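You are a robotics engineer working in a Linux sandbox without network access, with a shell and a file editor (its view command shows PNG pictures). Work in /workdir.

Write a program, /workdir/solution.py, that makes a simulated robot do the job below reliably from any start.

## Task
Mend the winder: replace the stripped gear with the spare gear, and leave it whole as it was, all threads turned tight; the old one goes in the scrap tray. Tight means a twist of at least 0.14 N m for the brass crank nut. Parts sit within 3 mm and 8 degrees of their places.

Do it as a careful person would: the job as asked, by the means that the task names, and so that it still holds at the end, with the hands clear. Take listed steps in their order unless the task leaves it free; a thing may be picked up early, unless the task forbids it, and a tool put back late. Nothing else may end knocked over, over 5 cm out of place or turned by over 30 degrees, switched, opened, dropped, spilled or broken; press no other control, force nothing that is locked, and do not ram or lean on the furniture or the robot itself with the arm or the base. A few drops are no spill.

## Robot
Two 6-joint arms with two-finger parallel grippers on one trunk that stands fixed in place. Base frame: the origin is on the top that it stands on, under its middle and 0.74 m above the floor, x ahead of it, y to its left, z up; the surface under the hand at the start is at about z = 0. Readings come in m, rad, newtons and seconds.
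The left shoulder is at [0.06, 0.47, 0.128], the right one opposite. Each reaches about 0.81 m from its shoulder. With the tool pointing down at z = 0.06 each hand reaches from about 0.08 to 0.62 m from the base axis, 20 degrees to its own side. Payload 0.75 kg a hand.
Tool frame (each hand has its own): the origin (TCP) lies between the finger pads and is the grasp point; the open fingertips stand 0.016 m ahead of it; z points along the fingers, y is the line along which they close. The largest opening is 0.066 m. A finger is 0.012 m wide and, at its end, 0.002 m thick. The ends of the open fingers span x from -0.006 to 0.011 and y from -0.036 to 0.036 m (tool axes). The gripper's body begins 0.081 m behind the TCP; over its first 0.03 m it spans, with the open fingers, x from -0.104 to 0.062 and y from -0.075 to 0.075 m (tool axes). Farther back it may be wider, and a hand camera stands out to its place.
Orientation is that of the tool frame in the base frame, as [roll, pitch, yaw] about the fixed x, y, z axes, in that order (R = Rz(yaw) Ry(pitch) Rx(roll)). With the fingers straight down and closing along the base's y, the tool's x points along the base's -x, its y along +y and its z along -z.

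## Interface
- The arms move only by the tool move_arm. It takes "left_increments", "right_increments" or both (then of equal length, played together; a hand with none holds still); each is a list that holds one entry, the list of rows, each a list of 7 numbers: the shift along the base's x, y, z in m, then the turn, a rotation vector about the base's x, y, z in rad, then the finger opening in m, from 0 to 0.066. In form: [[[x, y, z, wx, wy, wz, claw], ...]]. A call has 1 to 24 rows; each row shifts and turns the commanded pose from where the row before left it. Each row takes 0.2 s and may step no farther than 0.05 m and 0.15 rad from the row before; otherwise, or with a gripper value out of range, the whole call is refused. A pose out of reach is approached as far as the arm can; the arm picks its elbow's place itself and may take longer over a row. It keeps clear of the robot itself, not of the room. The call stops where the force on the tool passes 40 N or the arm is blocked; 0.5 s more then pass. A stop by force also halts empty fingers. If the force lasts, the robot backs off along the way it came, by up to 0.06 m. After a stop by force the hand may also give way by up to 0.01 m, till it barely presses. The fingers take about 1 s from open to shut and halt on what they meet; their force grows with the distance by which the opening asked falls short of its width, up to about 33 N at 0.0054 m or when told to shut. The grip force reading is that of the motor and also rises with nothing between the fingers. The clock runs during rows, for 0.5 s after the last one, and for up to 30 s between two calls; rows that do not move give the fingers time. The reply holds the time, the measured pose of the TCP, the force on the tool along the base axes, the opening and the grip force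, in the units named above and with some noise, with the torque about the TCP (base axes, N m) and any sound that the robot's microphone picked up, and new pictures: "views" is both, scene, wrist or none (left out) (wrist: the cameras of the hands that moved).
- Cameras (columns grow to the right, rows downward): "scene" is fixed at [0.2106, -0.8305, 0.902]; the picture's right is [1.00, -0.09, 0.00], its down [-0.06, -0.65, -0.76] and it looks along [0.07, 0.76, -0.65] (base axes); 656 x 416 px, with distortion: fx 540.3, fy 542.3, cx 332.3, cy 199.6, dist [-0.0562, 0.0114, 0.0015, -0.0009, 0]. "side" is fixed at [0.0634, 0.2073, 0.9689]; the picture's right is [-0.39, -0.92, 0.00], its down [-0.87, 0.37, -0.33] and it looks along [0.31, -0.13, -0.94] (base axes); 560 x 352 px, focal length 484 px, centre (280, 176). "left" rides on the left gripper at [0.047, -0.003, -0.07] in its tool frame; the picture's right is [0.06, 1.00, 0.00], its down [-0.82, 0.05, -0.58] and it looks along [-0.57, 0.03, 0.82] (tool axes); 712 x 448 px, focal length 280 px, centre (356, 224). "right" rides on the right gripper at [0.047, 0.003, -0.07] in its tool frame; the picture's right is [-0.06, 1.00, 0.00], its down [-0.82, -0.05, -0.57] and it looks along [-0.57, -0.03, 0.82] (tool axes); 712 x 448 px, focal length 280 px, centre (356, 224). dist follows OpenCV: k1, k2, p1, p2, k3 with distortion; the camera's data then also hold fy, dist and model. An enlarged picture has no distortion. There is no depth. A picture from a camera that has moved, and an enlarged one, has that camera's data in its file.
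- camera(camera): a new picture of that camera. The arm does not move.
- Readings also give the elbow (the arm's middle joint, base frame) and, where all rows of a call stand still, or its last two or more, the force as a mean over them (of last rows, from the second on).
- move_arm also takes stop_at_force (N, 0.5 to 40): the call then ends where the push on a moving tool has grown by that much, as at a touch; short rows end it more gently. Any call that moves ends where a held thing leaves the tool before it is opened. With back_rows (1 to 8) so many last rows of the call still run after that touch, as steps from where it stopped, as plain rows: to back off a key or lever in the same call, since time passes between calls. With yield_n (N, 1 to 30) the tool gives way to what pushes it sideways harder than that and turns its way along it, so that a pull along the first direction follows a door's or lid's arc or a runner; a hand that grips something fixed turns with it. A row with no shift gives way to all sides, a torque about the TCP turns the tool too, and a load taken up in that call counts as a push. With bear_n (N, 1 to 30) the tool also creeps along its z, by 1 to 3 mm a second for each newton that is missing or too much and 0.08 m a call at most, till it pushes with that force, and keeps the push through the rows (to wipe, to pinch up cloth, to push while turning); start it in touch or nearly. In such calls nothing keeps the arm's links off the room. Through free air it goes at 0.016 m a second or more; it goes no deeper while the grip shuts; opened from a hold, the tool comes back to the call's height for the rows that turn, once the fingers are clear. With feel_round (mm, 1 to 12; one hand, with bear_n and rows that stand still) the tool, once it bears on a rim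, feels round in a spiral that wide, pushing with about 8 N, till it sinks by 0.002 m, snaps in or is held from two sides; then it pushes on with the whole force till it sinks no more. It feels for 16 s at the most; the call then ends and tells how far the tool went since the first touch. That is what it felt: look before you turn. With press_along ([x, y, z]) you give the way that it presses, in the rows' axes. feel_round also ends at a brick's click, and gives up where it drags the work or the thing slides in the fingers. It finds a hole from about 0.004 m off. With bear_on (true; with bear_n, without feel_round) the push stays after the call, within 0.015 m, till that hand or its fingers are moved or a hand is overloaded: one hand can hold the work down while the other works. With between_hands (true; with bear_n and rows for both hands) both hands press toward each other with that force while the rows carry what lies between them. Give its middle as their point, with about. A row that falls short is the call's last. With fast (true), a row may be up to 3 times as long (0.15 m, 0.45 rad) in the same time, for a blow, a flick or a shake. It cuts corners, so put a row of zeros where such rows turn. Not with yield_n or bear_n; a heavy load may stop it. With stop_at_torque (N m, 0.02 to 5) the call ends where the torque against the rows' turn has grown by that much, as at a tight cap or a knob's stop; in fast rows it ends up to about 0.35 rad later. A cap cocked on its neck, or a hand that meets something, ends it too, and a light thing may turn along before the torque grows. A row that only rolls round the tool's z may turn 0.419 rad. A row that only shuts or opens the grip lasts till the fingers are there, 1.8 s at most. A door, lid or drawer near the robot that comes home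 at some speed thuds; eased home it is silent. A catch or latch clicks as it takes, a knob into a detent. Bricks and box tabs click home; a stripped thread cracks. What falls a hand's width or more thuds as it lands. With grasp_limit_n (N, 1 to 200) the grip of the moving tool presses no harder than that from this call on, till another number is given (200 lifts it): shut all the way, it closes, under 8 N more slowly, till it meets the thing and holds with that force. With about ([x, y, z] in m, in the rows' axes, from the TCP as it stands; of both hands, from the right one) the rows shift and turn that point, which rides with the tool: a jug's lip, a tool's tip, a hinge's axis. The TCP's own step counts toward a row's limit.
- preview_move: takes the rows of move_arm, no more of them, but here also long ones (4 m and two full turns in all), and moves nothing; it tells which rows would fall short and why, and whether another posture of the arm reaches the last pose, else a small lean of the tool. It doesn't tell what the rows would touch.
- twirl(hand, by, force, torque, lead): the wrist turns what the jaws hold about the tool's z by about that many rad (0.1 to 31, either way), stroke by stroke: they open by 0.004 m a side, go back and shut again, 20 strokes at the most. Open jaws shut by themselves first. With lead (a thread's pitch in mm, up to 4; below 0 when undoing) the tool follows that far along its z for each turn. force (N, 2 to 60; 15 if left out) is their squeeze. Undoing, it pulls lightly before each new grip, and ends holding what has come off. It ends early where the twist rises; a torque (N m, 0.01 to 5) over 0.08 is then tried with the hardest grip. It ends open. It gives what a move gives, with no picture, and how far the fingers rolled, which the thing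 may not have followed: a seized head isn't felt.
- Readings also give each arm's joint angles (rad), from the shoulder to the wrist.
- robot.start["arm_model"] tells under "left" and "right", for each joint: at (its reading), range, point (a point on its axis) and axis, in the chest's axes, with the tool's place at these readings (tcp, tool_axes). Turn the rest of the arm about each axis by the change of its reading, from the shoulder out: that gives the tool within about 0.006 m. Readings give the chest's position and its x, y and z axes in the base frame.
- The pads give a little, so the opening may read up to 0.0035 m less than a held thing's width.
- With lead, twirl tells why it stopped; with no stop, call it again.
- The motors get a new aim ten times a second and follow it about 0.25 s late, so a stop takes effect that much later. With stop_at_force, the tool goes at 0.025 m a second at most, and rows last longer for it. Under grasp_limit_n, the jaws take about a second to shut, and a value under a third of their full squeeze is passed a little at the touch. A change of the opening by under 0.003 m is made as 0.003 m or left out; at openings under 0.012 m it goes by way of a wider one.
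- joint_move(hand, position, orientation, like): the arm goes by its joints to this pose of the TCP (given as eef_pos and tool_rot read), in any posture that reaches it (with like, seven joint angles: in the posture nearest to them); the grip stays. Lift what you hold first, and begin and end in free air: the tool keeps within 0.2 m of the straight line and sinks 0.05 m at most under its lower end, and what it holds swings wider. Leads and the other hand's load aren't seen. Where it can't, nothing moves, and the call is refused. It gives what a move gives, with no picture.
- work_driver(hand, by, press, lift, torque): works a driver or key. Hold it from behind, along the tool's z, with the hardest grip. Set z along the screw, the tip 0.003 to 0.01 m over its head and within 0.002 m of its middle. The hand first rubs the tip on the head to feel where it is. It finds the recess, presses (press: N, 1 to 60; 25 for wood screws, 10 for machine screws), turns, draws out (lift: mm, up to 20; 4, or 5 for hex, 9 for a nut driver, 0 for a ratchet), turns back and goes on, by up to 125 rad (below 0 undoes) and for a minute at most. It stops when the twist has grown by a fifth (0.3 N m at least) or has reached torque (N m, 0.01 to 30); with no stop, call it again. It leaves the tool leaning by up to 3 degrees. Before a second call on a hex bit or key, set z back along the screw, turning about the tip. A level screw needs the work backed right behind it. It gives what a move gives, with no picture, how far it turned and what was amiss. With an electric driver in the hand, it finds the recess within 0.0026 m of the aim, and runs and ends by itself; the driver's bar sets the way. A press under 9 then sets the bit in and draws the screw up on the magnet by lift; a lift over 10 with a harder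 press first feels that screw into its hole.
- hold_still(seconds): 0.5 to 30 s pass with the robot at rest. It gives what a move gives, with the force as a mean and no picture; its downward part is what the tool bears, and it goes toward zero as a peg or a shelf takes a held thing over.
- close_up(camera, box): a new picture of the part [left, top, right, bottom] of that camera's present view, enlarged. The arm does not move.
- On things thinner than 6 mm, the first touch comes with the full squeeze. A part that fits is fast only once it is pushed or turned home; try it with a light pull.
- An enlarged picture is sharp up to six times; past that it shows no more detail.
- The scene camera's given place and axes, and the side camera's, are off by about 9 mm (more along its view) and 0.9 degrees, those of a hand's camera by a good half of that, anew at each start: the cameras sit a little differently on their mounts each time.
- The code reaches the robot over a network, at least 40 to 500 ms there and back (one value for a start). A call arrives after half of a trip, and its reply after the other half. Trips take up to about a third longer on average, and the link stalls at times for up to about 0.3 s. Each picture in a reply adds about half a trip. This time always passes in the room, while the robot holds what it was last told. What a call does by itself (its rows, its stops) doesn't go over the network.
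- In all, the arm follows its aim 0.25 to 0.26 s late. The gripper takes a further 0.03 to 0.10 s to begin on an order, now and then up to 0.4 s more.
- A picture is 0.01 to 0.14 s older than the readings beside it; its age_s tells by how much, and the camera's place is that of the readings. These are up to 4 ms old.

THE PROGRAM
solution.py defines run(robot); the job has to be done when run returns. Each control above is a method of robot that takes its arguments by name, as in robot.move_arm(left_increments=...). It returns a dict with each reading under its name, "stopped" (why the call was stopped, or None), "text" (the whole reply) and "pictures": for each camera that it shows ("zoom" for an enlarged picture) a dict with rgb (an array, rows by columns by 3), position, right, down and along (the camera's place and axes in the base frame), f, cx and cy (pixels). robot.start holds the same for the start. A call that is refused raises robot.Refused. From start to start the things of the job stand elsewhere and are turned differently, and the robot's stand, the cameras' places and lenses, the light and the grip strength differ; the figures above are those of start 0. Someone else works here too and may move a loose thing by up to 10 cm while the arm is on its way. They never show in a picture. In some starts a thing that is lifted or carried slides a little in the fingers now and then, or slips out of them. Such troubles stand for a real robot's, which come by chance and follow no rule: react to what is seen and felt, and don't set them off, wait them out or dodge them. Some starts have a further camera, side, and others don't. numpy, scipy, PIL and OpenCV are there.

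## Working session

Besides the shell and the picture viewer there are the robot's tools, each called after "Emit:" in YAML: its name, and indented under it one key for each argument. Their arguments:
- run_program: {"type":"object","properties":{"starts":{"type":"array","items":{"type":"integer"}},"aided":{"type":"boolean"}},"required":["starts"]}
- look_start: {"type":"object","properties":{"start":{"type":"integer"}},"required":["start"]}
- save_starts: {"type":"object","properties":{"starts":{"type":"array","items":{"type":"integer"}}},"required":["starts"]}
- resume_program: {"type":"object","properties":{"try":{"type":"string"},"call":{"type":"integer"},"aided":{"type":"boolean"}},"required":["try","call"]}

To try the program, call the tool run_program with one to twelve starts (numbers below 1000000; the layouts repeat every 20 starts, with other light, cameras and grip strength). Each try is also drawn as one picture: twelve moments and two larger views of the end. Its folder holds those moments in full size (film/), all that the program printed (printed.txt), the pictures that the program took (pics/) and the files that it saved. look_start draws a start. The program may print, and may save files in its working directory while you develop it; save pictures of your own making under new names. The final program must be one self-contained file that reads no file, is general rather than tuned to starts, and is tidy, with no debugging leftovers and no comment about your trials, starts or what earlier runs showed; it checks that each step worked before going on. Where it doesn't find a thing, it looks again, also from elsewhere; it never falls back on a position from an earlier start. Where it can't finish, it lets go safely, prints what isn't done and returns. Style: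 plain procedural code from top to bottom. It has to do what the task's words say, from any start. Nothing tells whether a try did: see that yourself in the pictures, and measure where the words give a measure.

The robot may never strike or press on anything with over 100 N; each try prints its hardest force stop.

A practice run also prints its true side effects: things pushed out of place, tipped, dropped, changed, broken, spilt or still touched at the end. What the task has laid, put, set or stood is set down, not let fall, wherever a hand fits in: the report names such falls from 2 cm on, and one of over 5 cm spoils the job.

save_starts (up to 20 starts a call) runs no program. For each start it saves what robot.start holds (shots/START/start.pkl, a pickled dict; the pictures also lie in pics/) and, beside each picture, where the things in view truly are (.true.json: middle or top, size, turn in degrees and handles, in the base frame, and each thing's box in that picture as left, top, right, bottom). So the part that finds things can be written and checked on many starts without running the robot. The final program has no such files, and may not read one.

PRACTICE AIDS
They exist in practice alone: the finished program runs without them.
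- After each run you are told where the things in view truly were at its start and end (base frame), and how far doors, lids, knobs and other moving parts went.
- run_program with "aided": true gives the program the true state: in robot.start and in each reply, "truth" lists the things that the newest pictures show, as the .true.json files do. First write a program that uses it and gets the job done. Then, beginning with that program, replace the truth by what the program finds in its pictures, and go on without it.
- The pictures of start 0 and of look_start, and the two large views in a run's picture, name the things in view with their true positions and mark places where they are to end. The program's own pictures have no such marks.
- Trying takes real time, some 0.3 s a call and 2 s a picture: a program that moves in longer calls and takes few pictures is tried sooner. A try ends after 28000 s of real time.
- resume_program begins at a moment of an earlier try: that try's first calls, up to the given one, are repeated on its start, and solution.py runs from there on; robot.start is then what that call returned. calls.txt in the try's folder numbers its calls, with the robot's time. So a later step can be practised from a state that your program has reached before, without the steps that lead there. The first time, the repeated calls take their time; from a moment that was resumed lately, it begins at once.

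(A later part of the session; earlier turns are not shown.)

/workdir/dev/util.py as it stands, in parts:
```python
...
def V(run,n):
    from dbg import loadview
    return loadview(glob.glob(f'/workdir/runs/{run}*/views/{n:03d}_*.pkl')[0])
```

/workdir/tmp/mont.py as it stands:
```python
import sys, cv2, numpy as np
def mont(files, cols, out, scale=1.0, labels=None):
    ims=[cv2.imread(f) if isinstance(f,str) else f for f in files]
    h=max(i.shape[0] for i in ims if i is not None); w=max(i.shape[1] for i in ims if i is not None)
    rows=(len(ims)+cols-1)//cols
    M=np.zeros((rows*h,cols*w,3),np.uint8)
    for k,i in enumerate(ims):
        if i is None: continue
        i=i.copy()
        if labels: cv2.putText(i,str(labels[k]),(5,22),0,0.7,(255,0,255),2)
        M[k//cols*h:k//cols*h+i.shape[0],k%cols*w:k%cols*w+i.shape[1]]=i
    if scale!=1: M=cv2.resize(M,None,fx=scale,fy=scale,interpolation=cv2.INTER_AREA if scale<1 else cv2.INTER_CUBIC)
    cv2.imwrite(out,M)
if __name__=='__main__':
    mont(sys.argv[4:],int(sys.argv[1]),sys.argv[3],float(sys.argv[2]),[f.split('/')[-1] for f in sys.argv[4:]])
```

```bash
cd /workdir; grep -v "  dip\|  stroke" runs/023_start0/out.txt | cut -c1-170 | head -220
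```

```text
21 v8 found winder 0.86 [355.1 110.6 0.0 | 0.0 0.0 -67.9]
21 v8 found scrap tray 0.67 [422.7 -109.7 -0.0 | -0.0 -0.0 -91.9]
21 v8 found spare gear 0.87 [252.4 -131.1 5.0 | -0.0 -0.0 -0.0]
21 v8 found blue tray 0.92 [329.6 439.9 0.0 | -0.0 0.0 86.1]
21 v8 == take the nut off sim 40 wall 80
28 v10 sight winder 0.93 True [355.0 110.8 0.0 | -0.0 -0.0 -67.9] d [-0.1 0.2 0.0 | -0.0 0.0 0.0]
28 v10 sight nut 0.9 True [374.0 64.7 69.0 | -0.0 -0.0 -67.9] d [0.2 0.3 0.4 | -0.0 0.0 -0.0]
35 v10 approach nut -46 True [-0.0 0.2 -0.7 | 0.3 -0.1 0.0]
47 v12 sight winder 0.85 True [353.2 109.5 0.0 | -0.0 -0.0 -68.8] d [-1.9 -1.2 0.0 | -0.0 0.0 -0.9]
47 v12 sight nut 0.91 True [371.7 63.5 70.4 | -0.0 -0.0 -68.8] d [0.3 0.3 1.4 | -0.0 0.0 -0.0]
47 v12 nut height 1.76
67 v14 sight winder 0.79 True [353.2 109.6 0.0 | -0.0 -0.0 -69.0] d [0.0 0.1 0.0 | -0.0 0.0 -0.1]
67 v14 sight nut 0.91 True [371.7 63.8 72.2 | -0.0 -0.0 -69.0] d [0.1 0.2 1.8 | -0.0 0.0 -0.0]
67 v14 nut height 3.6
81 v16 sight winder 0.77 True [353.2 109.6 0.0 | -0.0 -0.0 -68.9] d [-0.1 -0.1 0.0 | -0.0 0.0 0.0]
81 v16 sight nut 0.93 True [371.7 63.6 73.8 | -0.0 -0.0 -68.9] d [-0.0 -0.1 1.6 | 0.0 -0.0 -0.0]
81 v16 nut height 5.15
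93 v18 sight winder 0.76 True [353.2 109.5 0.0 | -0.0 -0.0 -68.9] d [0.1 -0.0 0.0 | -0.0 0.0 -0.0]
93 v18 sight nut 0.93 True [371.7 63.6 75.3 | -0.0 -0.0 -68.9] d [-0.0 0.0 1.6 | 0.0 -0.0 -0.0]
93 v18 nut height 6.72
105 v20 sight winder 0.81 True [353.3 109.5 0.0 | -0.0 -0.0 -68.9] d [0.1 -0.0 0.0 | -0.0 0.0 0.0]
105 v20 sight nut 0.94 True [372.1 63.4 76.3 | -0.0 0.0 -68.9] d [0.3 -0.3 1.0 | 0.0 -0.0 -0.0]
105 v20 nut height 7.69
114 v22 sight winder 0.86 True [353.1 109.5 0.0 | -0.0 -0.0 -69.0] d [-0.2 -0.0 0.0 | -0.0 -0.0 -0.1]
114 v22 sight nut 0.95 True [371.7 63.2 76.4 | 0.0 0.0 -69.0] d [-0.3 -0.1 0.1 | 0.0 -0.0 -0.0]
114 v22 nut height 7.8
116 v22 width nut 28.4
118 v24 sight nut 0.92 True [372.1 63.4 76.5 | 0.0 0.0 -69.0] d [0.4 0.1 0.1 | 0.0 -0.0 -0.0]
118 v24 hold nut [2.0 -0.0 5.0 | 179.9 -0.1 133.6]
119 v24 lifted nut [-1.9 0.8 15.9 | 0.6 0.6 0.0] 28.4
120 v25 cover lifted? 0.82 [-0.3 0.4 -0.8 | -0.6 -0.8 0.3]
124 v27 check_hold nut 0.93 0.93 True [0.5 -0.0 -0.4 | -0.0 0.8 -0.0]
125 v27 set_down nut [125.0 190.0 0.0 | 0.0 0.0 -90.0] 4.6
127 v27  stands 0.3
129 v27 == take the crank off sim 249 wall 431
134 v29 sight winder 0.81 True [353.1 109.7 0.0 | -0.0 -0.0 -68.8] d [-0.1 0.2 -0.0 | 0.0 -0.0 0.1]
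134 v29 sight crank 0.93 True [371.1 62.6 50.7 | 0.1 0.1 -68.9] d [-0.0 -0.5 -1.6 | 0.1 -0.1 -0.1]
141 v29 approach crank 0 True [-0.1 0.4 -0.4 | 0.2 -0.0 -0.0]
142 v29 width crank 25.9
144 v31 sight crank 0.71 True [371.2 62.8 51.3 | -0.2 0.1 -69.2] d [0.1 0.2 0.5 | -0.1 0.3 -0.3]
144 v31 hold crank [1.2 0.4 6.4 | 179.7 0.1 -179.6]
145 v31 lifted crank [0.2 0.2 36.0 | -0.1 -0.1 0.0] 25.9
146 v32 cover lifted? 0.9 [-0.1 0.2 0.0 | 0.5 -0.2 0.4]
151 v34 check_hold crank 0.59 0.96 True [1.6 -0.3 -1.4 | -0.3 6.5 -0.4]
152 v34 set_down crank [215.0 205.0 0.0 | 0.0 0.0 150.0] 5.0
154 v34  stands 0.1
156 v34 == take the cone off sim 296 wall 498
160 v36 sight winder 0.88 True [353.4 110.0 0.0 | -0.0 -0.0 -68.7] d [0.4 0.3 0.0 | -0.0 0.0 0.1]
160 v36 sight cone 0.78 True [337.8 150.8 52.2 | 0.0 0.1 -68.7] d [0.1 0.2 -0.0 | 0.1 0.0 0.0]
163 v36 approach cone 330 True [-0.0 -0.6 -0.1 | 0.0 -0.0 -0.2]
164 v36 width cone 29.9
166 v38 sight cone 0.63 True [337.7 150.8 52.3 | -0.3 0.3 -68.6] d [-0.1 0.0 0.1 | 0.1 0.3 0.1]
166 v38 hold cone [1.9 -0.3 62.8 | 179.7 -0.3 149.7]
167 v38 lifted cone [-0.3 0.5 30.3 | 0.6 0.4 -0.0] 29.9
168 v39 cover lifted? 0.78 [0.0 -1.4 0.0 | -1.3 -0.6 -0.3]
172 v41 check_hold cone 0.78 0.78 True [0.0 -0.2 -0.2 | 0.1 -0.0 -0.0]
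173 v41 set_down cone [200.0 70.0 0.0 | 0.0 0.0 -30.0] 3.4
175 v41  stands 0.8
177 v41 == take the cover off sim 334 wall 552
180 v42 sight winder 0.85 True [353.3 110.1 0.0 | -0.0 -0.0 -68.7] d [-0.2 0.1 0.0 | 0.0 0.0 0.0]
180 v42 sight cover 0.91 True [353.6 110.2 16.0 | -0.0 -0.0 -68.7] d [0.3 0.1 -0.1 | -0.0 -0.0 -0.0]
184 v42 approach cover 90 True [0.2 0.3 0.2 | 0.3 -0.1 -0.2]
185 v42 width cover 11.2
186 v43 sight cover 0.77 True [353.5 111.4 16.3 | -0.1 -0.0 -68.7] d [-0.1 1.2 0.3 | -0.0 0.1 -0.0]
186 v43 hold cover [1.4 2.3 23.0 | 179.7 -0.1 -90.2]
187 v43 lifted cover [-1.5 1.0 50.7 | 0.4 0.4 -0.0] 11.2
191 v44 check_hold cover 0.71 0.7 True [-0.1 0.0 -0.1 | -0.1 -0.0 0.1]
192 v44 set_down cover [350.0 430.0 5.0 | 0.0 0.0 180.0] 2.5
194 v44  stands 0.2
196 v44 == take the stripped gear out sim 373 wall 606
201 v46 sight winder 0.85 True [353.4 110.2 0.0 | -0.0 -0.0 -68.8] d [0.1 0.1 0.0 | 0.0 0.0 -0.1]
201 v46 sight stripped gear 0.83 True [350.3 117.7 18.1 | 0.0 -0.0 -68.8] d [-0.4 0.5 2.1 | -0.0 -0.0 -0.0]
203 v46 approach stripped gear 0 True [0.5 0.0 0.6 | 0.1 -0.0 0.5]
204 v46 width stripped gear 16.7
206 v48 sight stripped gear 0.82 True [350.8 117.9 17.9 | 0.0 -0.0 -68.8] d [0.5 0.2 -0.2 | 0.0 -0.0 0.0]
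206 v48 hold stripped gear [1.6 -0.0 12.4 | -180.0 0.2 -179.6]
207 v48 lifted stripped gear [-0.8 0.7 31.6 | 0.5 0.4 -0.1] 16.7
212 v50 check_hold stripped gear 0.87 0.88 True [-0.4 0.1 0.6 | -0.2 -0.1 0.0]
213 v50 set_down stripped gear [110.0 -80.0 0.0 | 0.0 0.0 -90.0] 2.1
214 v50  stands 2.2
216 v50 == put the stripped gear in the scrap tray sim 407 wall 656
223 v52 sight stripped gear 0.95 True [110.9 -83.7 1.2 | 0.0 0.0 -90.0] d [0.3 -1.8 1.2 | 0.0 -0.0 0.0]
226 v52 approach stripped gear 150 True [0.3 0.3 -0.5 | 0.0 0.1 -0.2]
227 v52 width stripped gear 16.7
229 v54 sight stripped gear 0.96 True [110.9 -84.0 2.0 | 0.0 0.0 -90.0] d [0.0 -0.4 0.8 | 0.0 -0.0 0.0]
229 v54 hold stripped gear [1.4 -0.0 11.1 | -179.5 -0.2 -30.0]
230 v54 lifted stripped gear [-0.0 -0.1 16.8 | -0.6 0.0 0.1] 16.7
233 v55 sight scrap tray 0.6 True [425.1 -109.7 -0.0 | -0.0 -0.0 -91.5] d [2.4 -0.0 -0.0 | -0.0 -0.0 0.4]
237 v57 check_hold stripped gear 0.67 0.89 True [0.7 -0.1 1.2 | 0.2 -0.3 0.0]
238 v57 set_down stripped gear [425.1 -109.7 4.0 | -0.0 -0.0 -91.9] 3.7
239 v57  stands 1.9
243 v59 sight stripped gear 0.93 True [427.8 -107.9 4.0 | 0.0 0.0 -92.1] d [0.8 1.1 -0.0 | 0.0 -0.0 0.0]
243 v59 == fit the spare gear sim 455 wall 723
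247 v61 sight spare gear 0.95 True [252.5 -130.6 6.8 | -0.0 0.0 -0.0] d [0.1 0.5 1.8 | -0.0 0.0 -0.0]
254 v61 approach spare gear 270 True [-0.0 -0.1 -0.4 | -0.2 -0.1 -0.1]
255 v61 width spare gear 16.7
257 v63 sight spare gear 0.87 True [252.6 -130.3 7.3 | -0.0 0.0 0.0] d [0.2 0.3 0.5 | -0.0 0.0 0.0]
257 v63 hold spare gear [2.1 0.1 10.9 | -179.7 -0.2 90.0]
258 v63 lifted spare gear [0.2 -0.9 16.6 | -0.4 0.1 -0.0] 16.7
263 v65 check_hold spare gear 0.94 0.93 True [0.9 -0.1 -1.1 | -0.0 0.8 -0.0]
264 v65 set_down spare gear [110.0 -65.0 0.0 | 0.0 0.0 150.0] 4.7
266 v65  stands 2.0
275 v67 sight spare gear 0.95 True [110.6 -63.4 1.5 | 0.0 0.0 150.0] d [0.5 1.0 1.5 | -0.0 0.0 -0.0]
282 v67 approach spare gear 120 True [-0.1 0.3 -0.9 | 0.1 -0.3 -0.1]
283 v67 width spare gear 16.7
285 v69 sight spare gear 0.95 True [110.8 -63.0 1.6 | 0.0 0.0 150.0] d [0.1 0.4 0.1 | -0.0 -0.0 -0.0]
285 v69 hold spare gear [1.8 -0.1 10.1 | -179.7 0.2 -60.2]
286 v69 lifted spare gear [-0.1 0.5 15.0 | 0.6 0.1 -0.0] 16.7
291 v71 check_hold spare gear 0.85 0.86 True [-0.3 -0.1 0.1 | 0.2 -0.8 -0.0]
291 v71 sight winder 0.89 True [353.1 110.1 0.0 | -0.0 -0.0 -68.8] d [-0.3 -0.1 0.0 | -0.0 -0.0 -0.0]
296 v71  entry True [-0.1 0.4 18.8 | 0.2 -0.0 0.0]
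298 v71  in [0.7 -0.7 5.9 | -0.9 -0.4 0.0]
299 v71  down [0.4 -0.2 1.3 | 0.2 0.1 -0.0]
300 v71  pressed [0.4 -0.1 1.3 | 0.1 0.0 -0.1]
302 v73 check_hold spare gear 0.78 0.77 True [-0.1 0.0 0.2 | 0.1 0.6 0.0]
302 v73 seated? spare gear [0.4 0.3 1.5 | 0.1 0.1 -0.0]
306 v75 sight winder 0.87 True [353.1 109.7 0.0 | -0.0 -0.0 -68.9] d [0.1 -0.3 0.0 | -0.0 -0.0 -0.0]
306 v75 sight spare gear 0.86 True [349.9 116.6 18.3 | 0.0 0.0 -158.9] d [-0.5 -0.1 2.3 | -0.0 -0.0 0.0]
306 v75 after spare gear [-0.5 -0.1 2.3 | 0.0 -0.0 -90.0]
306 v75 == fit the cover sim 563 wall 873
310 v76 sight cover 0.88 True [351.4 430.4 5.5 | 0.0 0.0 179.7] d [0.1 0.4 0.5 | -0.0 -0.0 -0.2]
312 v76 approach cover 90 True [0.3 0.2 1.0 | 0.0 0.1 -0.1]
313 v76 width cover 11.2
314 v77 sight cover 0.68 True [353.6 429.7 5.5 | 0.1 0.0 179.7] d [2.2 -0.7 0.1 | -0.1 -0.0 -0.0]
314 v77 hold cover [0.3 2.5 24.0 | -179.9 -0.1 -90.1]
315 v77 lifted cover [-0.5 0.3 18.7 | 0.0 0.4 -0.0] 11.2
319 v78 check_hold cover 0.01 0.93 True [1.6 -0.2 5.8 | -0.2 1.2 0.1]
319 v78 sight winder 0.92 True [353.2 109.9 0.0 | -0.0 -0.0 -68.8] d [0.0 0.1 0.0 | -0.0 0.0 0.1]
321 v78  entry True [0.2 -0.4 38.0 | -0.2 -0.3 -0.0]
322 v78  in [-0.9 -0.3 28.3 | -0.4 0.7 0.0]
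327 v78  entry True [0.2 0.3 21.6 | 0.1 -0.4 0.2]
329 v78  in [-1.3 -0.3 8.7 | -0.2 0.7 0.1]
330 v78  down [0.5 0.3 2.1 | 0.0 -0.3 -0.2]
331 v78  pressed [0.7 0.2 0.5 | 0.0 -0.2 -0.2]
332 v79 check_hold cover 0.4 0.79 True [-1.3 0.2 0.1 | -0.4 0.2 -0.1]
332 v79 seated? cover [0.4 1.5 0.1 | -0.1 0.1 -0.1]
335 v80 sight winder 0.83 True [353.4 109.9 0.0 | -0.0 -0.0 -68.6] d [0.2 -0.0 0.0 | 0.0 0.0 0.2]
335 v80 sight cover 0.89 True [353.9 109.9 16.0 | -0.0 -0.1 -68.8] d [0.5 0.0 -0.1 | -0.1 -0.0 -0.2]
335 v80 after cover [0.5 0.0 -0.1 | -0.1 -0.0 -0.2]
335 v80 == fit the cone sim 616 wall 945
339 v82 shank pinion [(0.68, '[-0.3 0.1 -0.0 | -0.0 -0.0 0.0]'), (0.34, '[0.1 -0.1 -0.0 | -0.0 -0.0 -32.9]'), (0.41, '[-0.1 -0.0 -0.0 | 0.0 0.0 15.8]')]
343 v84 sight cone 0.88 True [200.7 67.7 0.4 | -0.0 0.0 -29.8] d [-0.2 0.1 0.4 | -0.0 0.0 0.0]
346 v84 approach cone 330 True [-0.4 0.4 0.4 | 0.0 0.0 -0.1]
347 v84 width cone 29.7
349 v86 sight cone 0.78 True [200.5 67.8 1.2 | 0.2 0.3 -29.8] d [-0.2 0.1 0.8 | 0.3 0.2 0.0]
349 v86 hold cone [0.8 -0.0 63.2 | 180.0 -0.2 150.0]
350 v86 lifted cone [-0.3 1.5 14.9 | 0.6 0.2 0.0] 29.7
354 v88 check_hold cone 0.61 0.59 True [0.2 0.2 -0.0 | -0.0 0.1 0.0]
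354 v88 sight winder 0.74 True [353.4 109.9 0.0 | -0.0 -0.0 -68.7] d [0.0 0.1 0.0 | 0.0 -0.0 -0.1]
360 v88  entry True [0.6 0.4 17.7 | 0.1 -0.5 -0.0]
362 v88  in [-1.4 -0.3 3.6 | -0.4 1.3 -0.1]
364 v88  pressed [-0.2 0.4 0.8 | -0.5 1.8 -0.1]
366 v90 check_hold cone 0.59 0.59 True [-0.0 0.2 -0.0 | -0.1 -0.1 0.0]
366 v90 seated? cone [-0.3 0.2 0.4 | -0.6 1.7 -0.2]
370 v92 sight winder 0.82 True [353.3 110.2 0.0 | -0.0 -0.0 -68.8] d [-0.2 0.2 0.0 | -0.0 -0.0 -0.1]
370 v92 sight cone 0.75 True [337.5 151.1 52.1 | 0.0 0.1 -68.8] d [-0.0 0.3 -0.1 | 0.1 -0.0 0.0]
370 v92 after cone [-0.0 0.3 -0.1 | 0.1 -0.0 0.0]
370 v92 == fit the crank sim 668 wall 1018
374 v94 shank large gear [(0.7, '[-0.2 -0.3 -0.0 | 0.0 -0.0 0.3]'), (0.43, '[-0.1 -0.2 -0.0 | -0.0 -0.0 -32.3]'), (0.49, '[0.0 -0.4 0.0 | 0.0 0.0 24.3]')]
380 v96 sight crank 0.98 True [214.9 204.8 -0.3 | 0.0 0.0 149.8] d [0.1 0.1 -0.3 | -0.0 -0.0 -0.1]
383 v96 approach crank 0 True [-0.1 0.4 -0.8 | 0.4 -0.0 -0.1]
384 v96 width crank 25.9
386 v98 sight crank 0.97 True [214.9 204.5 -0.0 | -0.1 0.0 149.7] d [0.0 -0.3 0.2 | 0.0 -0.1 -0.1]
386 v98 hold crank [2.1 0.2 5.4 | -179.7 -0.3 180.0]
387 v98 lifted crank [-0.4 0.6 19.7 | -0.0 0.0 -0.1] 25.9
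392 v100 check_hold crank 0.55 0.84 True [0.9 -0.1 0.3 | -0.0 4.0 0.2]
392 v100 sight winder 0.86 True [352.6 109.5 0.0 | -0.0 -0.0 -68.3] d [-0.6 -0.6 0.0 | 0.0 -0.0 0.5]
395 v100  entry True [0.4 -0.2 18.3 | 0.0 -0.2 0.1]
397 v100  in [-1.0 -0.8 6.3 | -0.4 1.0 0.1]
398 v100  down [0.7 0.1 0.6 | 0.1 -0.2 -0.2]
399 v100  pressed [0.3 0.3 -0.2 | 0.1 -0.0 -0.1]
401 v102 check_hold crank 0.84 0.86 True [-0.1 0.1 0.2 | 0.3 -0.1 0.0]
401 v102 seated? crank [0.5 0.2 -0.1 | 0.1 -0.0 0.1]
405 v104 sight winder 0.81 True [352.8 109.4 0.0 | -0.0 -0.0 -68.2] d [0.1 -0.2 0.0 | 0.0 0.0 0.1]
405 v104 sight crank 0.79 True [371.7 62.8 51.1 | 0.0 0.1 -68.3] d [0.4 -0.2 -1.2 | 0.1 0.0 -0.3]
405 v104 after crank [0.4 -0.2 -1.2 | 0.1 0.0 -0.3]
405 v104 == fit the nut sim 728 wall 1101
410 v106 sight nut 0.96 True [123.7 190.2 0.9 | -0.0 -0.0 -90.0] d [-0.7 0.1 0.9 | -0.0 0.0 -0.0]
414 v106 approach nut 0 True [0.1 0.3 0.0 | -0.1 -0.0 0.0]
415 v106 width nut 28.4
417 v108 sight nut 0.9 True [123.2 190.6 0.8 | 0.0 0.0 -90.0] d [-0.4 0.3 -0.0 | 0.0 -0.0 0.0]
417 v108 hold nut [1.6 -0.0 4.8 | 180.0 -0.1 179.8]
418 v108 lifted nut [-0.1 0.7 19.7 | 0.2 0.1 0.3] 28.4
423 v110 check_hold nut 0.91 0.91 True [0.7 -0.0 -0.6 | -0.0 1.3 -0.0]
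423 v110 sight winder 0.82 True [352.7 109.8 0.0 | -0.0 -0.0 -68.4] d [-0.1 0.5 0.0 | -0.0 -0.0 -0.1]
429 v110  entry True [-0.1 0.1 6.0 | 0.1 -0.2 0.0]
430 v110  in [-0.7 0.2 0.4 | -0.0 0.5 -0.0]
431 v110  pressed [-0.7 0.2 0.4 | -0.1 0.7 -0.0]
433 v112 check_hold nut 0.93 0.94 True [0.2 0.0 -0.0 | -0.0 0.4 0.0]
433 v112 seated? nut [-0.7 0.1 0.3 | -0.2 0.7 0.0]
437 v114 sight winder 0.94 True [353.0 109.8 0.0 | -0.0 -0.0 -68.7] d [0.4 -0.1 0.0 | -0.0 -0.0 -0.3]
437 v114 sight nut 0.94 True [371.2 63.5 76.5 | -0.0 -0.0 -68.7] d [-0.0 0.3 -0.1 | -0.0 0.0 -0.0]
437 v114 after nut [-0.0 0.3 -0.1 | -0.0 0.0 -0.0]
437 v114 == tighten the nut sim 776 wall 1173
440 v116 sight winder 0.95 True [353.2 109.6 0.0 | -0.0 -0.0 -68.8] d [0.2 -0.1 0.0 | 0.0 0.0 -0.2]
440 v116 sight nut 0.95 True [370.9 63.3 77.1 | 0.0 -0.0 -68.9] d [-0.3 0.0 0.7 | -0.0 -0.0 0.0]
446 v116 approach nut 46 True [0.1 0.2 0.5 | 0.2 -0.1 -0.1]
458 v118 sight winder 0.77 True [353.1 109.6 0.0 | -0.0 -0.0 -68.8] d [-0.1 -0.0 0.0 | 0.0 -0.0 0.0]
458 v118 sight nut 0.94 True [370.7 63.3 75.2 | 0.0 -0.0 -68.8] d [-0.1 0.0 -2.0 | -0.0 0.0 -0.0]
458 v118 nut height 6.56
471 v120 sight winder 0.8 True [353.1 109.6 0.0 | -0.0 -0.0 -68.8] d [0.1 -0.0 -0.0 | 0.0 -0.0 -0.0]
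471 v120 sight nut 0.93 True [370.8 63.4 73.6 | -0.0 -0.0 -68.9] d [0.0 0.0 -1.5 | -0.0 0.0 -0.0]
471 v120 nut height 5.01
485 v122 sight winder 0.8 True [353.0 109.7 0.0 | 0.0 -0.0 -68.8] d [-0.1 0.0 0.0 | 0.0 -0.0 0.0]
485 v122 sight nut 0.91 True [370.7 63.4 72.0 | -0.0 -0.0 -68.8] d [0.0 0.0 -1.6 | -0.0 0.0 -0.0]
485 v122 nut height 3.39
498 v124 sight winder 0.76 True [353.1 109.6 0.0 | 0.0 -0.0 -68.8] d [0.0 -0.1 0.0 | 0.0 -0.0 0.0]
498 v124 sight nut 0.93 True [370.8 63.3 70.1 | -0.0 -0.0 -68.8] d [0.1 -0.0 -1.9 | 0.0 0.0 -0.0]
498 v124 nut height 1.5
515 v124 ODD {'stopped': 'stopped in row 5 (left hand): the held thing left the tool; the commanded pose is now the measured one', 'stopped in row 5 (left hand)': 'the he
515 v124 MISHAP the left arm was stopped: stopped in row 5 (left hand): the held thing left the tool; the commanded pose is now the measured one
521 v126 sight winder 0.29 True [356.4 111.9 0.0 | 0.0 -0.0 -71.0] d [3.3 2.3 -0.0 | -0.0 0.0 -2.2]
526 v128 look_for winder 0.15 0.91 [353.1 109.6 0.0 | 0.0 -0.0 -68.8] [361.3 98.5 -0.5 | -0.0 0.0 -71.5]
526 v128 MISHAP the winder was not where it had been
530 v130 sight winder 0.9 True [361.5 98.8 -0.5 | -0.0 0.0 -71.6] d [0.3 0.4 -0.0 | 0.0 0.0 -0.1]
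530 v130 sight nut 0.93 True [376.9 51.7 69.7 | 0.0 -0.0 -71.6] d [-0.2 -0.0 0.1 | -0.0 -0.0 -0.0]
532 v130 approach nut 46 True [0.1 -0.1 0.4 | 0.2 0.2 0.2]
536 v132 sight winder 0.86 True [361.4 99.0 -0.5 | 0.0 0.0 -71.5] d [-0.1 0.2 -0.0 | 0.0 -0.0 0.0]
536 v132 sight nut 0.89 True [376.8 51.7 69.0 | -0.0 0.0 -71.6] d [0.0 -0.2 -0.8 | 0.0 0.0 0.0]
536 v132 nut height 0.35
```

```bash
cd /workdir; grep "stroke\|nut height" runs/023_start0/out.txt | cut -c1-100 | tail -50; ls runs/023_start0/views | tr '\n' ' '
```

```text
74 v14   stroke 0.02 28.4 33.1 0.53
76 v14   stroke 0.08 28.4 33.0 0.528
78 v14   stroke 0.04 28.4 32.9 0.526
81 v16 nut height 5.15
82 v16   stroke 0.03 28.4 33.1 0.529
84 v16   stroke 0.02 28.3 32.6 0.52
86 v16   stroke 0.08 28.1 32.9 0.523
88 v16   stroke -0.01 28.1 33.0 0.52
90 v16   stroke 0.09 28.3 33.0 0.525
93 v18 nut height 6.72
94 v18   stroke 0.03 28.3 32.5 0.517
96 v18   stroke 0.04 28.3 32.9 0.516
98 v18   stroke 0.03 28.1 33.3 0.512
100 v18   stroke 0.01 28.3 32.6 0.519
102 v18   stroke -0.01 28.4 32.1 0.517
105 v20 nut height 7.69
107 v20   stroke -0.0 28.4 32.9 0.529
109 v20   stroke 0.03 28.4 33.4 0.527
111 v20   stroke 0.02 28.4 33.3 0.526
114 v22 nut height 7.8
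447 v116   stroke 0.04 28.4 32.8 -1.063
449 v116   stroke 0.03 28.4 33.1 -1.059
451 v116   stroke 0.01 28.4 33.2 -1.059
453 v116   stroke 0.05 28.4 32.9 -1.06
455 v116   stroke 0.04 28.4 32.9 -1.053
458 v118 nut height 6.56
460 v118   stroke 0.04 28.4 33.1 -1.057
462 v118   stroke 0.03 28.3 32.9 -1.055
464 v118   stroke 0.04 28.1 33.0 -1.051
466 v118   stroke 0.09 28.3 32.8 -1.06
468 v118   stroke 0.03 28.3 33.1 -1.049
471 v120 nut height 5.01
474 v120   stroke 0.06 28.3 33.3 -1.059
476 v120   stroke 0.02 28.3 33.4 -1.056
478 v120   stroke 0.04 28.1 32.7 -1.06
480 v120   stroke 0.1 28.3 32.0 -1.057
482 v120   stroke 0.03 28.4 33.2 -1.058
485 v122 nut height 3.39
487 v122   stroke 0.07 28.4 32.8 -1.053
489 v122   stroke 0.06 28.4 32.9 -1.053
491 v122   stroke 0.06 28.4 33.0 -1.055
493 v122   stroke 0.03 28.4 33.0 -1.053
495 v122   stroke 0.0 28.4 32.9 -1.056
498 v124 nut height 1.5
507 v124   stroke 0.07 28.4 33.1 -1.069
509 v124   stroke 0.05 28.3 32.9 -1.067
511 v124   stroke 0.06 28.1 33.5 -1.06
513 v124   stroke 0.09 17.8 32.4 -1.058
533 v130   stroke 0.27 28.6 33.4 -1.088
536 v132 nut height 0.35
001_survey.pkl 002_survey.pkl 003_survey.pkl 004_survey.pkl 005_survey.pkl 006_survey.pkl 007_survey.pkl 008_survey.pkl 009_approach.pkl 010_approachZ.pkl 011_undo_nut.pkl 012_undo_nutZ.pkl 013_undo_nut.pkl 014_undo_nutZ.pkl 015_undo_nut.pkl 016_undo_nutZ.pkl 017_undo_nut.pkl 018_undo_nutZ.pkl 019_undo_nut.pkl 020_undo_nutZ.pkl 021_undo_nut.pkl 022_undo_nutZ.pkl 023_pick_up.pkl 024_pick_upZ.pkl 025_cover_is_lifted.pkl 026_check_hold.pkl 027_check_holdZ.pkl 028_approach.pkl 029_approachZ.pkl 030_pick_up.pkl 031_pick_upZ.pkl 032_cover_is_lifted.pkl 033_check_hold.pkl 034_check_holdZ.pkl 035_approach.pkl 036_approachZ.pkl 037_pick_up.pkl 038_pick_upZ.pkl 039_cover_is_lifted.pkl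 040_check_hold.pkl 041_check_holdZ.pkl 042_approach.pkl 043_pick_up.pkl 044_check_hold.pkl 045_approach.pkl 046_approachZ.pkl 047_pick_up.pkl 048_pick_upZ.pkl 049_check_hold.pkl 050_check_holdZ.pkl 051_approach.pkl 052_approachZ.pkl 053_pick_up.pkl 054_pick_upZ.pkl 055_put_in_scrap.pkl 056_check_hold.pkl 057_check_holdZ.pkl 058_put_in_scrap.pkl 059_put_in_scrapZ.pkl 060_approach.pkl 061_approachZ.pkl 062_pick_up.pkl 063_pick_upZ.pkl 064_check_hold.pkl 065_check_holdZ.pkl 066_approach.pkl 067_approachZ.pkl 068_pick_up.pkl 069_pick_upZ.pkl 070_check_hold.pkl 071_check_holdZ.pkl 072_check_hold.pkl 073_check_holdZ.pkl 074_fit_on.pkl 075_fit_onZ.pkl 076_approach.pkl 077_pick_up.pkl 078_check_hold.pkl 079_check_hold.pkl 080_fit_on.pkl 081_measure_shank.pkl 082_measure_shankZ.pkl 083_approach.pkl 084_approachZ.pkl 085_pick_up.pkl 086_pick_upZ.pkl 087_check_hold.pkl 088_check_holdZ.pkl 089_check_hold.pkl 090_check_holdZ.pkl 091_fit_on.pkl 092_fit_onZ.pkl 093_measure_shank.pkl 094_measure_shankZ.pkl 095_approach.pkl 096_approachZ.pkl 097_pick_up.pkl 098_pick_upZ.pkl 099_check_hold.pkl 100_check_holdZ.pkl 101_check_hold.pkl 102_check_holdZ.pkl 103_fit_on.pkl 104_fit_onZ.pkl 105_approach.pkl 106_approachZ.pkl 107_pick_up.pkl 108_pick_upZ.pkl 109_check_hold.pkl 110_check_holdZ.pkl 111_check_hold.pkl 112_check_holdZ.pkl 113_fit_on.pkl 114_fit_onZ.pkl 115_approach.pkl 116_approachZ.pkl 117_tighten_nut.pkl 118_tighten_nutZ.pkl 119_tighten_nut.pkl 120_tighten_nutZ.pkl 121_tighten_nut.pkl 122_tighten_nutZ.pkl 123_tighten_nut.pkl 124_tighten_nutZ.pkl 125_approach.pkl 126_approachZ.pkl 127_look_for.pkl 128_look_for.pkl 129_approach.pkl 130_approachZ.pkl 131_tighten_nut.pkl 132_tighten_nutZ.pkl 
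```

```bash
cd /workdir/dev; cat > g1.py <<'EOF'
from p7_job import *
from util import *; from dbg import *
import re
# list of gear sightings with views
S=[]
for run in ('023_start0','023_start14','023_start2','023_start7'):
    for l in open(f'../runs/{run}/out.txt'):
        m=re.match(r'\d+ v(\d+) sight (stripped|spare) gear ([\d.]+) \w+ \[(\S+) (\S+) (\S+)',l)
        if m and float(m.group(3))>0.5:
            S.append((run,int(m.group(1)),m.group(2),np.array(m.groups()[3:],float)/1000))
pickle.dump(S,open('../tmp/gs.pkl','wb'))
for s in S: print(s[0],s[1],s[2],s[3]*1000, V(s[0],s[1]).things['old' if s[2]=='stripped' else 'spare'][1])
EOF
python3 g1.py
```

```text
023_start0 46 stripped [350.3 117.7  18.1] winder
023_start0 48 stripped [350.8 117.9  17.9] winder
023_start0 52 stripped [110.9 -83.7   1.2] bench
023_start0 54 stripped [110.9 -84.    2. ] bench
023_start0 59 stripped [ 427.8 -107.9    4. ] bench
023_start0 61 spare [ 252.5 -130.6    6.8] bench
023_start0 63 spare [ 252.6 -130.3    7.3] bench
023_start0 67 spare [110.6 -63.4   1.5] bench
023_start0 69 spare [110.8 -63.    1.6] bench
023_start0 75 spare [349.9 116.6  18.3] winder
023_start14 44 stripped [240.2 139.2  18.1] winder
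023_start14 46 stripped [240.7 139.8  18.5] winder
023_start14 50 stripped [110.7  53.3   1.3] bench
023_start14 52 stripped [109.9  52.6   1.8] bench
023_start14 57 stripped [ 419.7 -107.1    5. ] bench
023_start14 59 spare [210.2 -78.2   7.2] bench
023_start14 61 spare [210.3 -78.6   7.5] bench
023_start14 67 spare [240.1 139.1  18.8] winder
023_start14 69 spare [240.1 139.3  19.8] winder
023_start14 71 spare [240.  139.9  19.4] winder
023_start14 85 spare [240.7 139.2  19.2] winder
023_start14 87 spare [240.6 139.3  19.8] winder
023_start14 89 spare [240.6 139.9  19.4] winder
023_start14 99 spare [240.2 139.2  19.3] winder
023_start14 101 spare [240.1 139.3  19.9] winder
023_start14 103 spare [240.2 139.5  20.1] winder
023_start14 105 spare [240.  139.5  20. ] winder
023_start14 107 spare [240.1 140.   19.5] winder
023_start14 115 spare [240.6 139.7  18.7] winder
023_start2 44 stripped [395.7 153.9  18.1] winder
023_start2 46 stripped [395.4 154.4  18.3] winder
023_start2 50 stripped [110.1 -83.9   1.1] bench
023_start2 52 stripped [109.6 -84.3   1.5] bench
023_start2 68 stripped [ 422.7 -110.2    1.3] bench
023_start2 70 spare [244.2 -99.5   6.6] bench
023_start2 72 spare [244.3 -99.3   6.7] bench
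023_start2 76 spare [109.5 -62.    2.1] bench
023_start2 78 spare [109.7 -61.5   2.4] bench
023_start2 84 spare [395.9 154.2  18.5] winder
023_start2 86 spare [395.7 154.4  19.4] winder
023_start2 88 spare [395.7 154.4  19.2] winder
023_start7 46 stripped [220.1 -77.8  18.5] winder
023_start7 48 stripped [220.7 -77.7  18.4] winder
023_start7 53 stripped [ 428.5 -323.9    5.2] bench
023_start7 55 spare [ 238.  -297.1    6.7] bench
023_start7 57 spare [ 237.6 -297.1    6.5] bench
023_start7 63 spare [218.9 -78.1  18.2] winder
```

```bash
cd /workdir/dev; cat > g2.py <<'EOF'
from util import *; from dbg import *
L=[('023_start14',67),('023_start14',69),('023_start14',59),('023_start2',86),('023_start0',46),('023_start7',53)]
mont([V(r,n).rgb[...,::-1] for r,n in L],2,'/workdir/tmp/m1.png',1.0,[f'{r} {n}' for r,n in L])
EOF
python3 g2.py
```

```text
(no output)
```

View /workdir/tmp/m1.png

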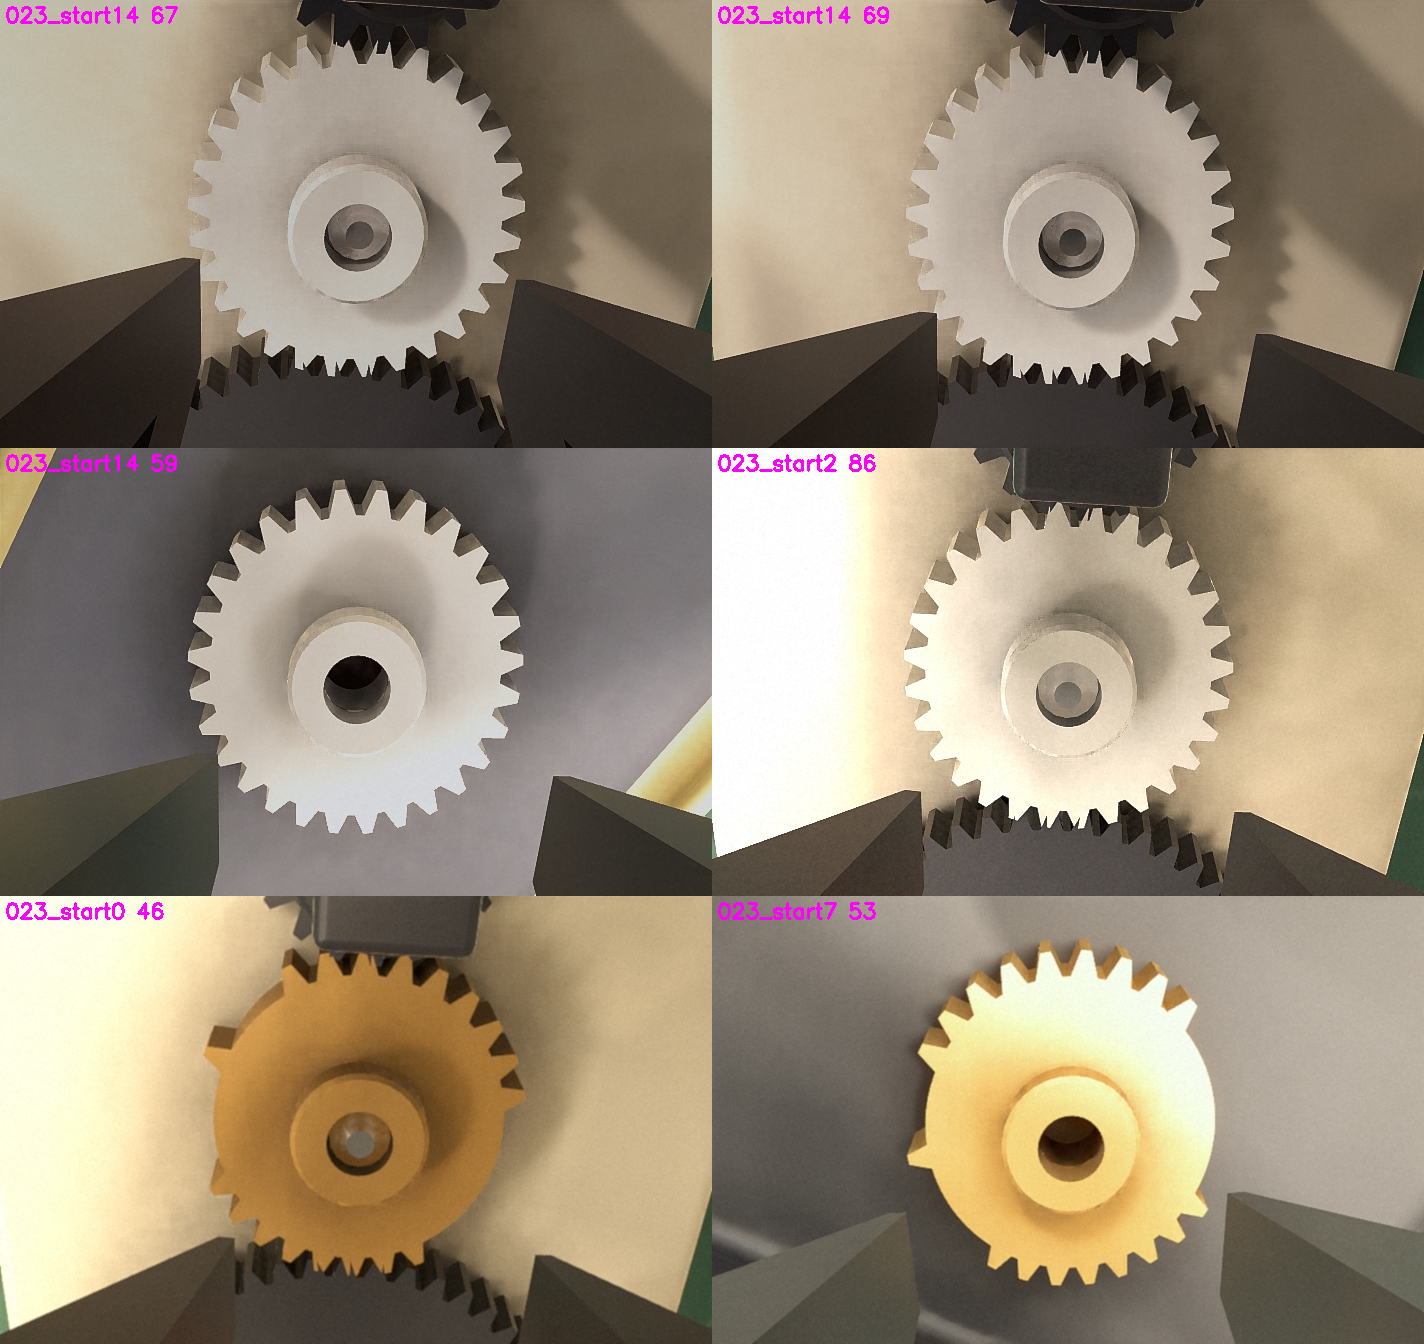

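```bash
cd /workdir; grep -v "  stroke" runs/023_start2/out.txt | cut -c1-190 | sed -n '/stripped gear in the scrap/,$p' | head -120; cat runs/023_start2/printed.txt | tail -20
```

```text
212 v48 == put the stripped gear in the scrap tray sim 429 wall 652
219 v50 sight stripped gear 0.96 True [110.1 -83.9 1.1 | 0.0 0.0 -90.0] d [0.1 -1.7 1.1 | 0.0 -0.0 0.0]
223 v50 approach stripped gear 150 True [0.0 0.1 0.1 | -0.0 -0.1 -0.1]
224 v50 width stripped gear 16.8
226 v52 sight stripped gear 0.95 True [109.6 -84.3 1.5 | 0.0 0.0 -90.0] d [-0.5 -0.4 0.4 | 0.0 -0.0 -0.0]
226 v52 hold stripped gear [1.7 -0.2 11.4 | -179.6 -0.0 -30.1]
227 v52 lifted stripped gear [-0.2 -1.8 15.0 | -0.6 0.1 -0.0] 16.8
230 v53 sight scrap tray 0.41 True [419.2 -110.0 -0.0 | 0.0 -0.0 82.7] d [1.4 1.6 -0.0 | 0.0 0.0 -3.3]
236 v55 look_for scrap tray 0.15 0.34 [417.8 -111.6 -0.0 | 0.0 -0.0 86.0] [418.9 -113.2 -0.7 | 0.0 0.0 85.7]
261 v63 look_for scrap tray 0.5 0.59 [417.8 -111.6 -0.0 | 0.0 -0.0 86.0] [420.2 -112.9 -2.6 | 0.0 -0.0 86.0]
261 v63 MISHAP the scrap tray was not where it had been
264 v64 sight scrap tray 0.57 True [420.7 -112.4 -2.6 | 0.0 -0.0 86.1] d [0.6 0.5 -0.0 | -0.0 0.0 0.1]
268 v66 check_hold stripped gear 0.94 0.95 True [0.2 -0.1 -0.4 | 0.2 -0.7 -0.0]
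269 v66 set_down stripped gear [420.7 -112.4 1.4 | -0.0 0.0 -94.0] 4.4
270 v66   dip 0.022 0.19 15.9
270 v66  stands 3.1
274 v68 sight stripped gear 0.89 True [422.7 -110.2 1.3 | 0.0 0.0 -93.9] d [1.1 0.7 -0.1 | 0.0 -0.0 -0.0]
274 v68 == fit the spare gear sim 556 wall 833
278 v70 sight spare gear 0.96 True [244.2 -99.5 6.6 | 0.0 0.0 -0.0] d [0.3 -0.0 1.6 | 0.0 0.0 -0.0]
284 v70 approach spare gear 120 True [-0.4 0.0 -0.1 | -0.1 -0.2 -0.1]
285 v70 width spare gear 16.6
287 v72 sight spare gear 0.94 True [244.3 -99.3 6.7 | 0.0 0.0 0.0] d [0.1 0.2 0.2 | 0.0 0.0 0.0]
287 v72 hold spare gear [1.9 -0.2 11.3 | -179.8 -0.2 -60.0]
288 v72 lifted spare gear [-1.1 -0.8 15.7 | -0.3 0.3 -0.1] 16.6
293 v74 check_hold spare gear 0.97 0.94 True [1.2 0.1 -1.4 | -0.0 1.3 0.0]
294 v74 set_down spare gear [110.0 -65.0 0.0 | 0.0 0.0 -60.0] 4.8
295 v74   dip 0.022 0.35 13.0
296 v74   dip 0.022 0.02 13.0
296 v74  stands 1.7
305 v76 sight spare gear 0.95 True [109.5 -62.0 2.1 | -0.0 -0.0 -59.9] d [-0.3 1.7 2.1 | -0.0 -0.0 0.0]
313 v76 approach spare gear 330 True [0.3 -0.3 -0.9 | 0.0 -0.2 0.0]
314 v76 width spare gear 16.8
316 v78 sight spare gear 0.88 True [109.7 -61.5 2.4 | 0.0 -0.0 -59.9] d [0.2 0.5 0.3 | -0.0 -0.0 0.0]
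316 v78 hold spare gear [2.5 -0.1 10.1 | 179.9 -0.0 150.1]
317 v78 lifted spare gear [-0.5 2.7 12.3 | 1.0 0.1 0.1] 16.8
322 v80 check_hold spare gear 0.67 0.77 True [-1.0 0.0 1.0 | -0.1 -1.7 0.0]
322 v80 sight winder 0.89 True [395.8 145.9 0.0 | -0.0 -0.0 -88.2] d [-0.2 0.4 -0.0 | -0.0 0.0 -0.0]
324 v80  entry True [0.2 -0.1 18.3 | -0.0 -0.3 0.0]
325 v80   dip 0.022 1.03 34.6
325 v80  in [-1.3 0.6 8.6 | -0.2 0.8 -0.0]
326 v80  down [-0.0 0.4 4.8 | -0.1 0.2 0.1]
327 v80   dip 0.028 0.23 28.2
327 v80  pressed [-1.1 -0.1 2.2 | -0.2 0.7 0.1]
329 v82 check_hold spare gear 0.81 0.86 True [-0.4 0.2 1.0 | -0.0 1.5 0.1]
329 v82 seated? spare gear [-0.8 0.4 2.0 | -0.4 1.0 0.0]
333 v84 sight winder 0.89 True [396.1 145.7 0.0 | -0.0 -0.0 -88.2] d [0.3 -0.2 -0.0 | -0.0 0.0 0.1]
333 v84 sight spare gear 0.92 True [395.9 154.2 18.5 | -0.0 -0.0 -58.2] d [0.1 1.0 2.5 | -0.0 -0.0 0.0]
333 v84 after spare gear [0.1 1.0 2.5 | -0.0 0.0 30.0]
333 v84 MISHAP the spare gear is not on its seat
339 v86 sight winder 0.9 True [395.9 145.3 0.0 | -0.0 -0.0 -88.2] d [-0.2 -0.5 -0.0 | -0.0 -0.0 -0.0]
339 v86 sight spare gear 0.89 True [395.7 154.4 19.4 | -0.0 -0.1 -58.2] d [-0.0 0.7 0.9 | -0.0 -0.0 0.0]
343 v86 approach spare gear 330 True [-0.1 -0.1 -0.1 | 0.1 0.0 -0.2]
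344 v86 width spare gear 16.6
346 v88 sight spare gear 0.77 True [395.7 154.4 19.2 | -0.0 -0.1 -58.2] d [0.0 -0.1 -0.2 | 0.0 -0.0 0.0]
346 v88 hold spare gear [1.5 -0.2 11.4 | 179.9 0.4 149.8]
347 v88 ODD {'stopped': 'stopped in row 4 (left hand): the held thing left the tool; the commanded pose is now the measured one', 'stopped in row 4 (left hand)': 'the held thing left the too
347 v88 MISHAP the left arm was stopped: stopped in row 4 (left hand): the held thing left the tool; the commanded pose is now the measured one
353 v90 sight spare gear 0.29 True [394.9 154.9 -0.0 | 0.0 -0.0 -58.1] d [0.0 -0.5 -0.0 | 0.0 -0.0 0.0]
358 v92 look_for spare gear 0.15 0.35 [394.9 155.5 0.0 | 0.0 0.0 -58.1] [529.2 206.6 0.0 | -0.0 -0.0 -58.1]
380 v100 look_for spare gear 0.5 0.23 [394.9 155.5 0.0 | 0.0 0.0 -58.1] [10.2 106.2 0.0 | -0.0 0.0 -58.1]
  File "solution.py", line 1343, in persist
    return step(shop, *args)
  File "solution.py", line 1486, in mount
    carry(shop, arm, item, fit_on)
    ~~~~~^^^^^^^^^^^^^^^^^^^^^^^^^
  File "solution.py", line 1357, in carry
    approach(shop, arm, item, best_heading(shop, arm, item))
    ~~~~~~~~^^^^^^^^^^^^^^^^^^^^^^^^^^^^^^^^^^^^^^^^^^^^^^^^
  File "solution.py", line 1159, in approach
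    sight_part(shop, arm, item)
    ~~~~~~~~~~^^^^^^^^^^^^^^^^^
  File "solution.py", line 1138, in sight_part
    sight(shop, arm, [item], views, ON_PIN if item.place == 'winder' else ON_BENCH)
    ~~~~~^^^^^^^^^^^^^^^^^^^^^^^^^^^^^^^^^^^^^^^^^^^^^^^^^^^^^^^^^^^^^^^^^^^^^^^^^^
  File "solution.py", line 1130, in sight
    look_for(shop, arm, group)
    ~~~~~~~~^^^^^^^^^^^^^^^^^^
  File "solution.py", line 1118, in look_for
    raise Failed(f'the {lead.name} cannot be found')
<run_path>.Failed: the spare gear cannot be found
```

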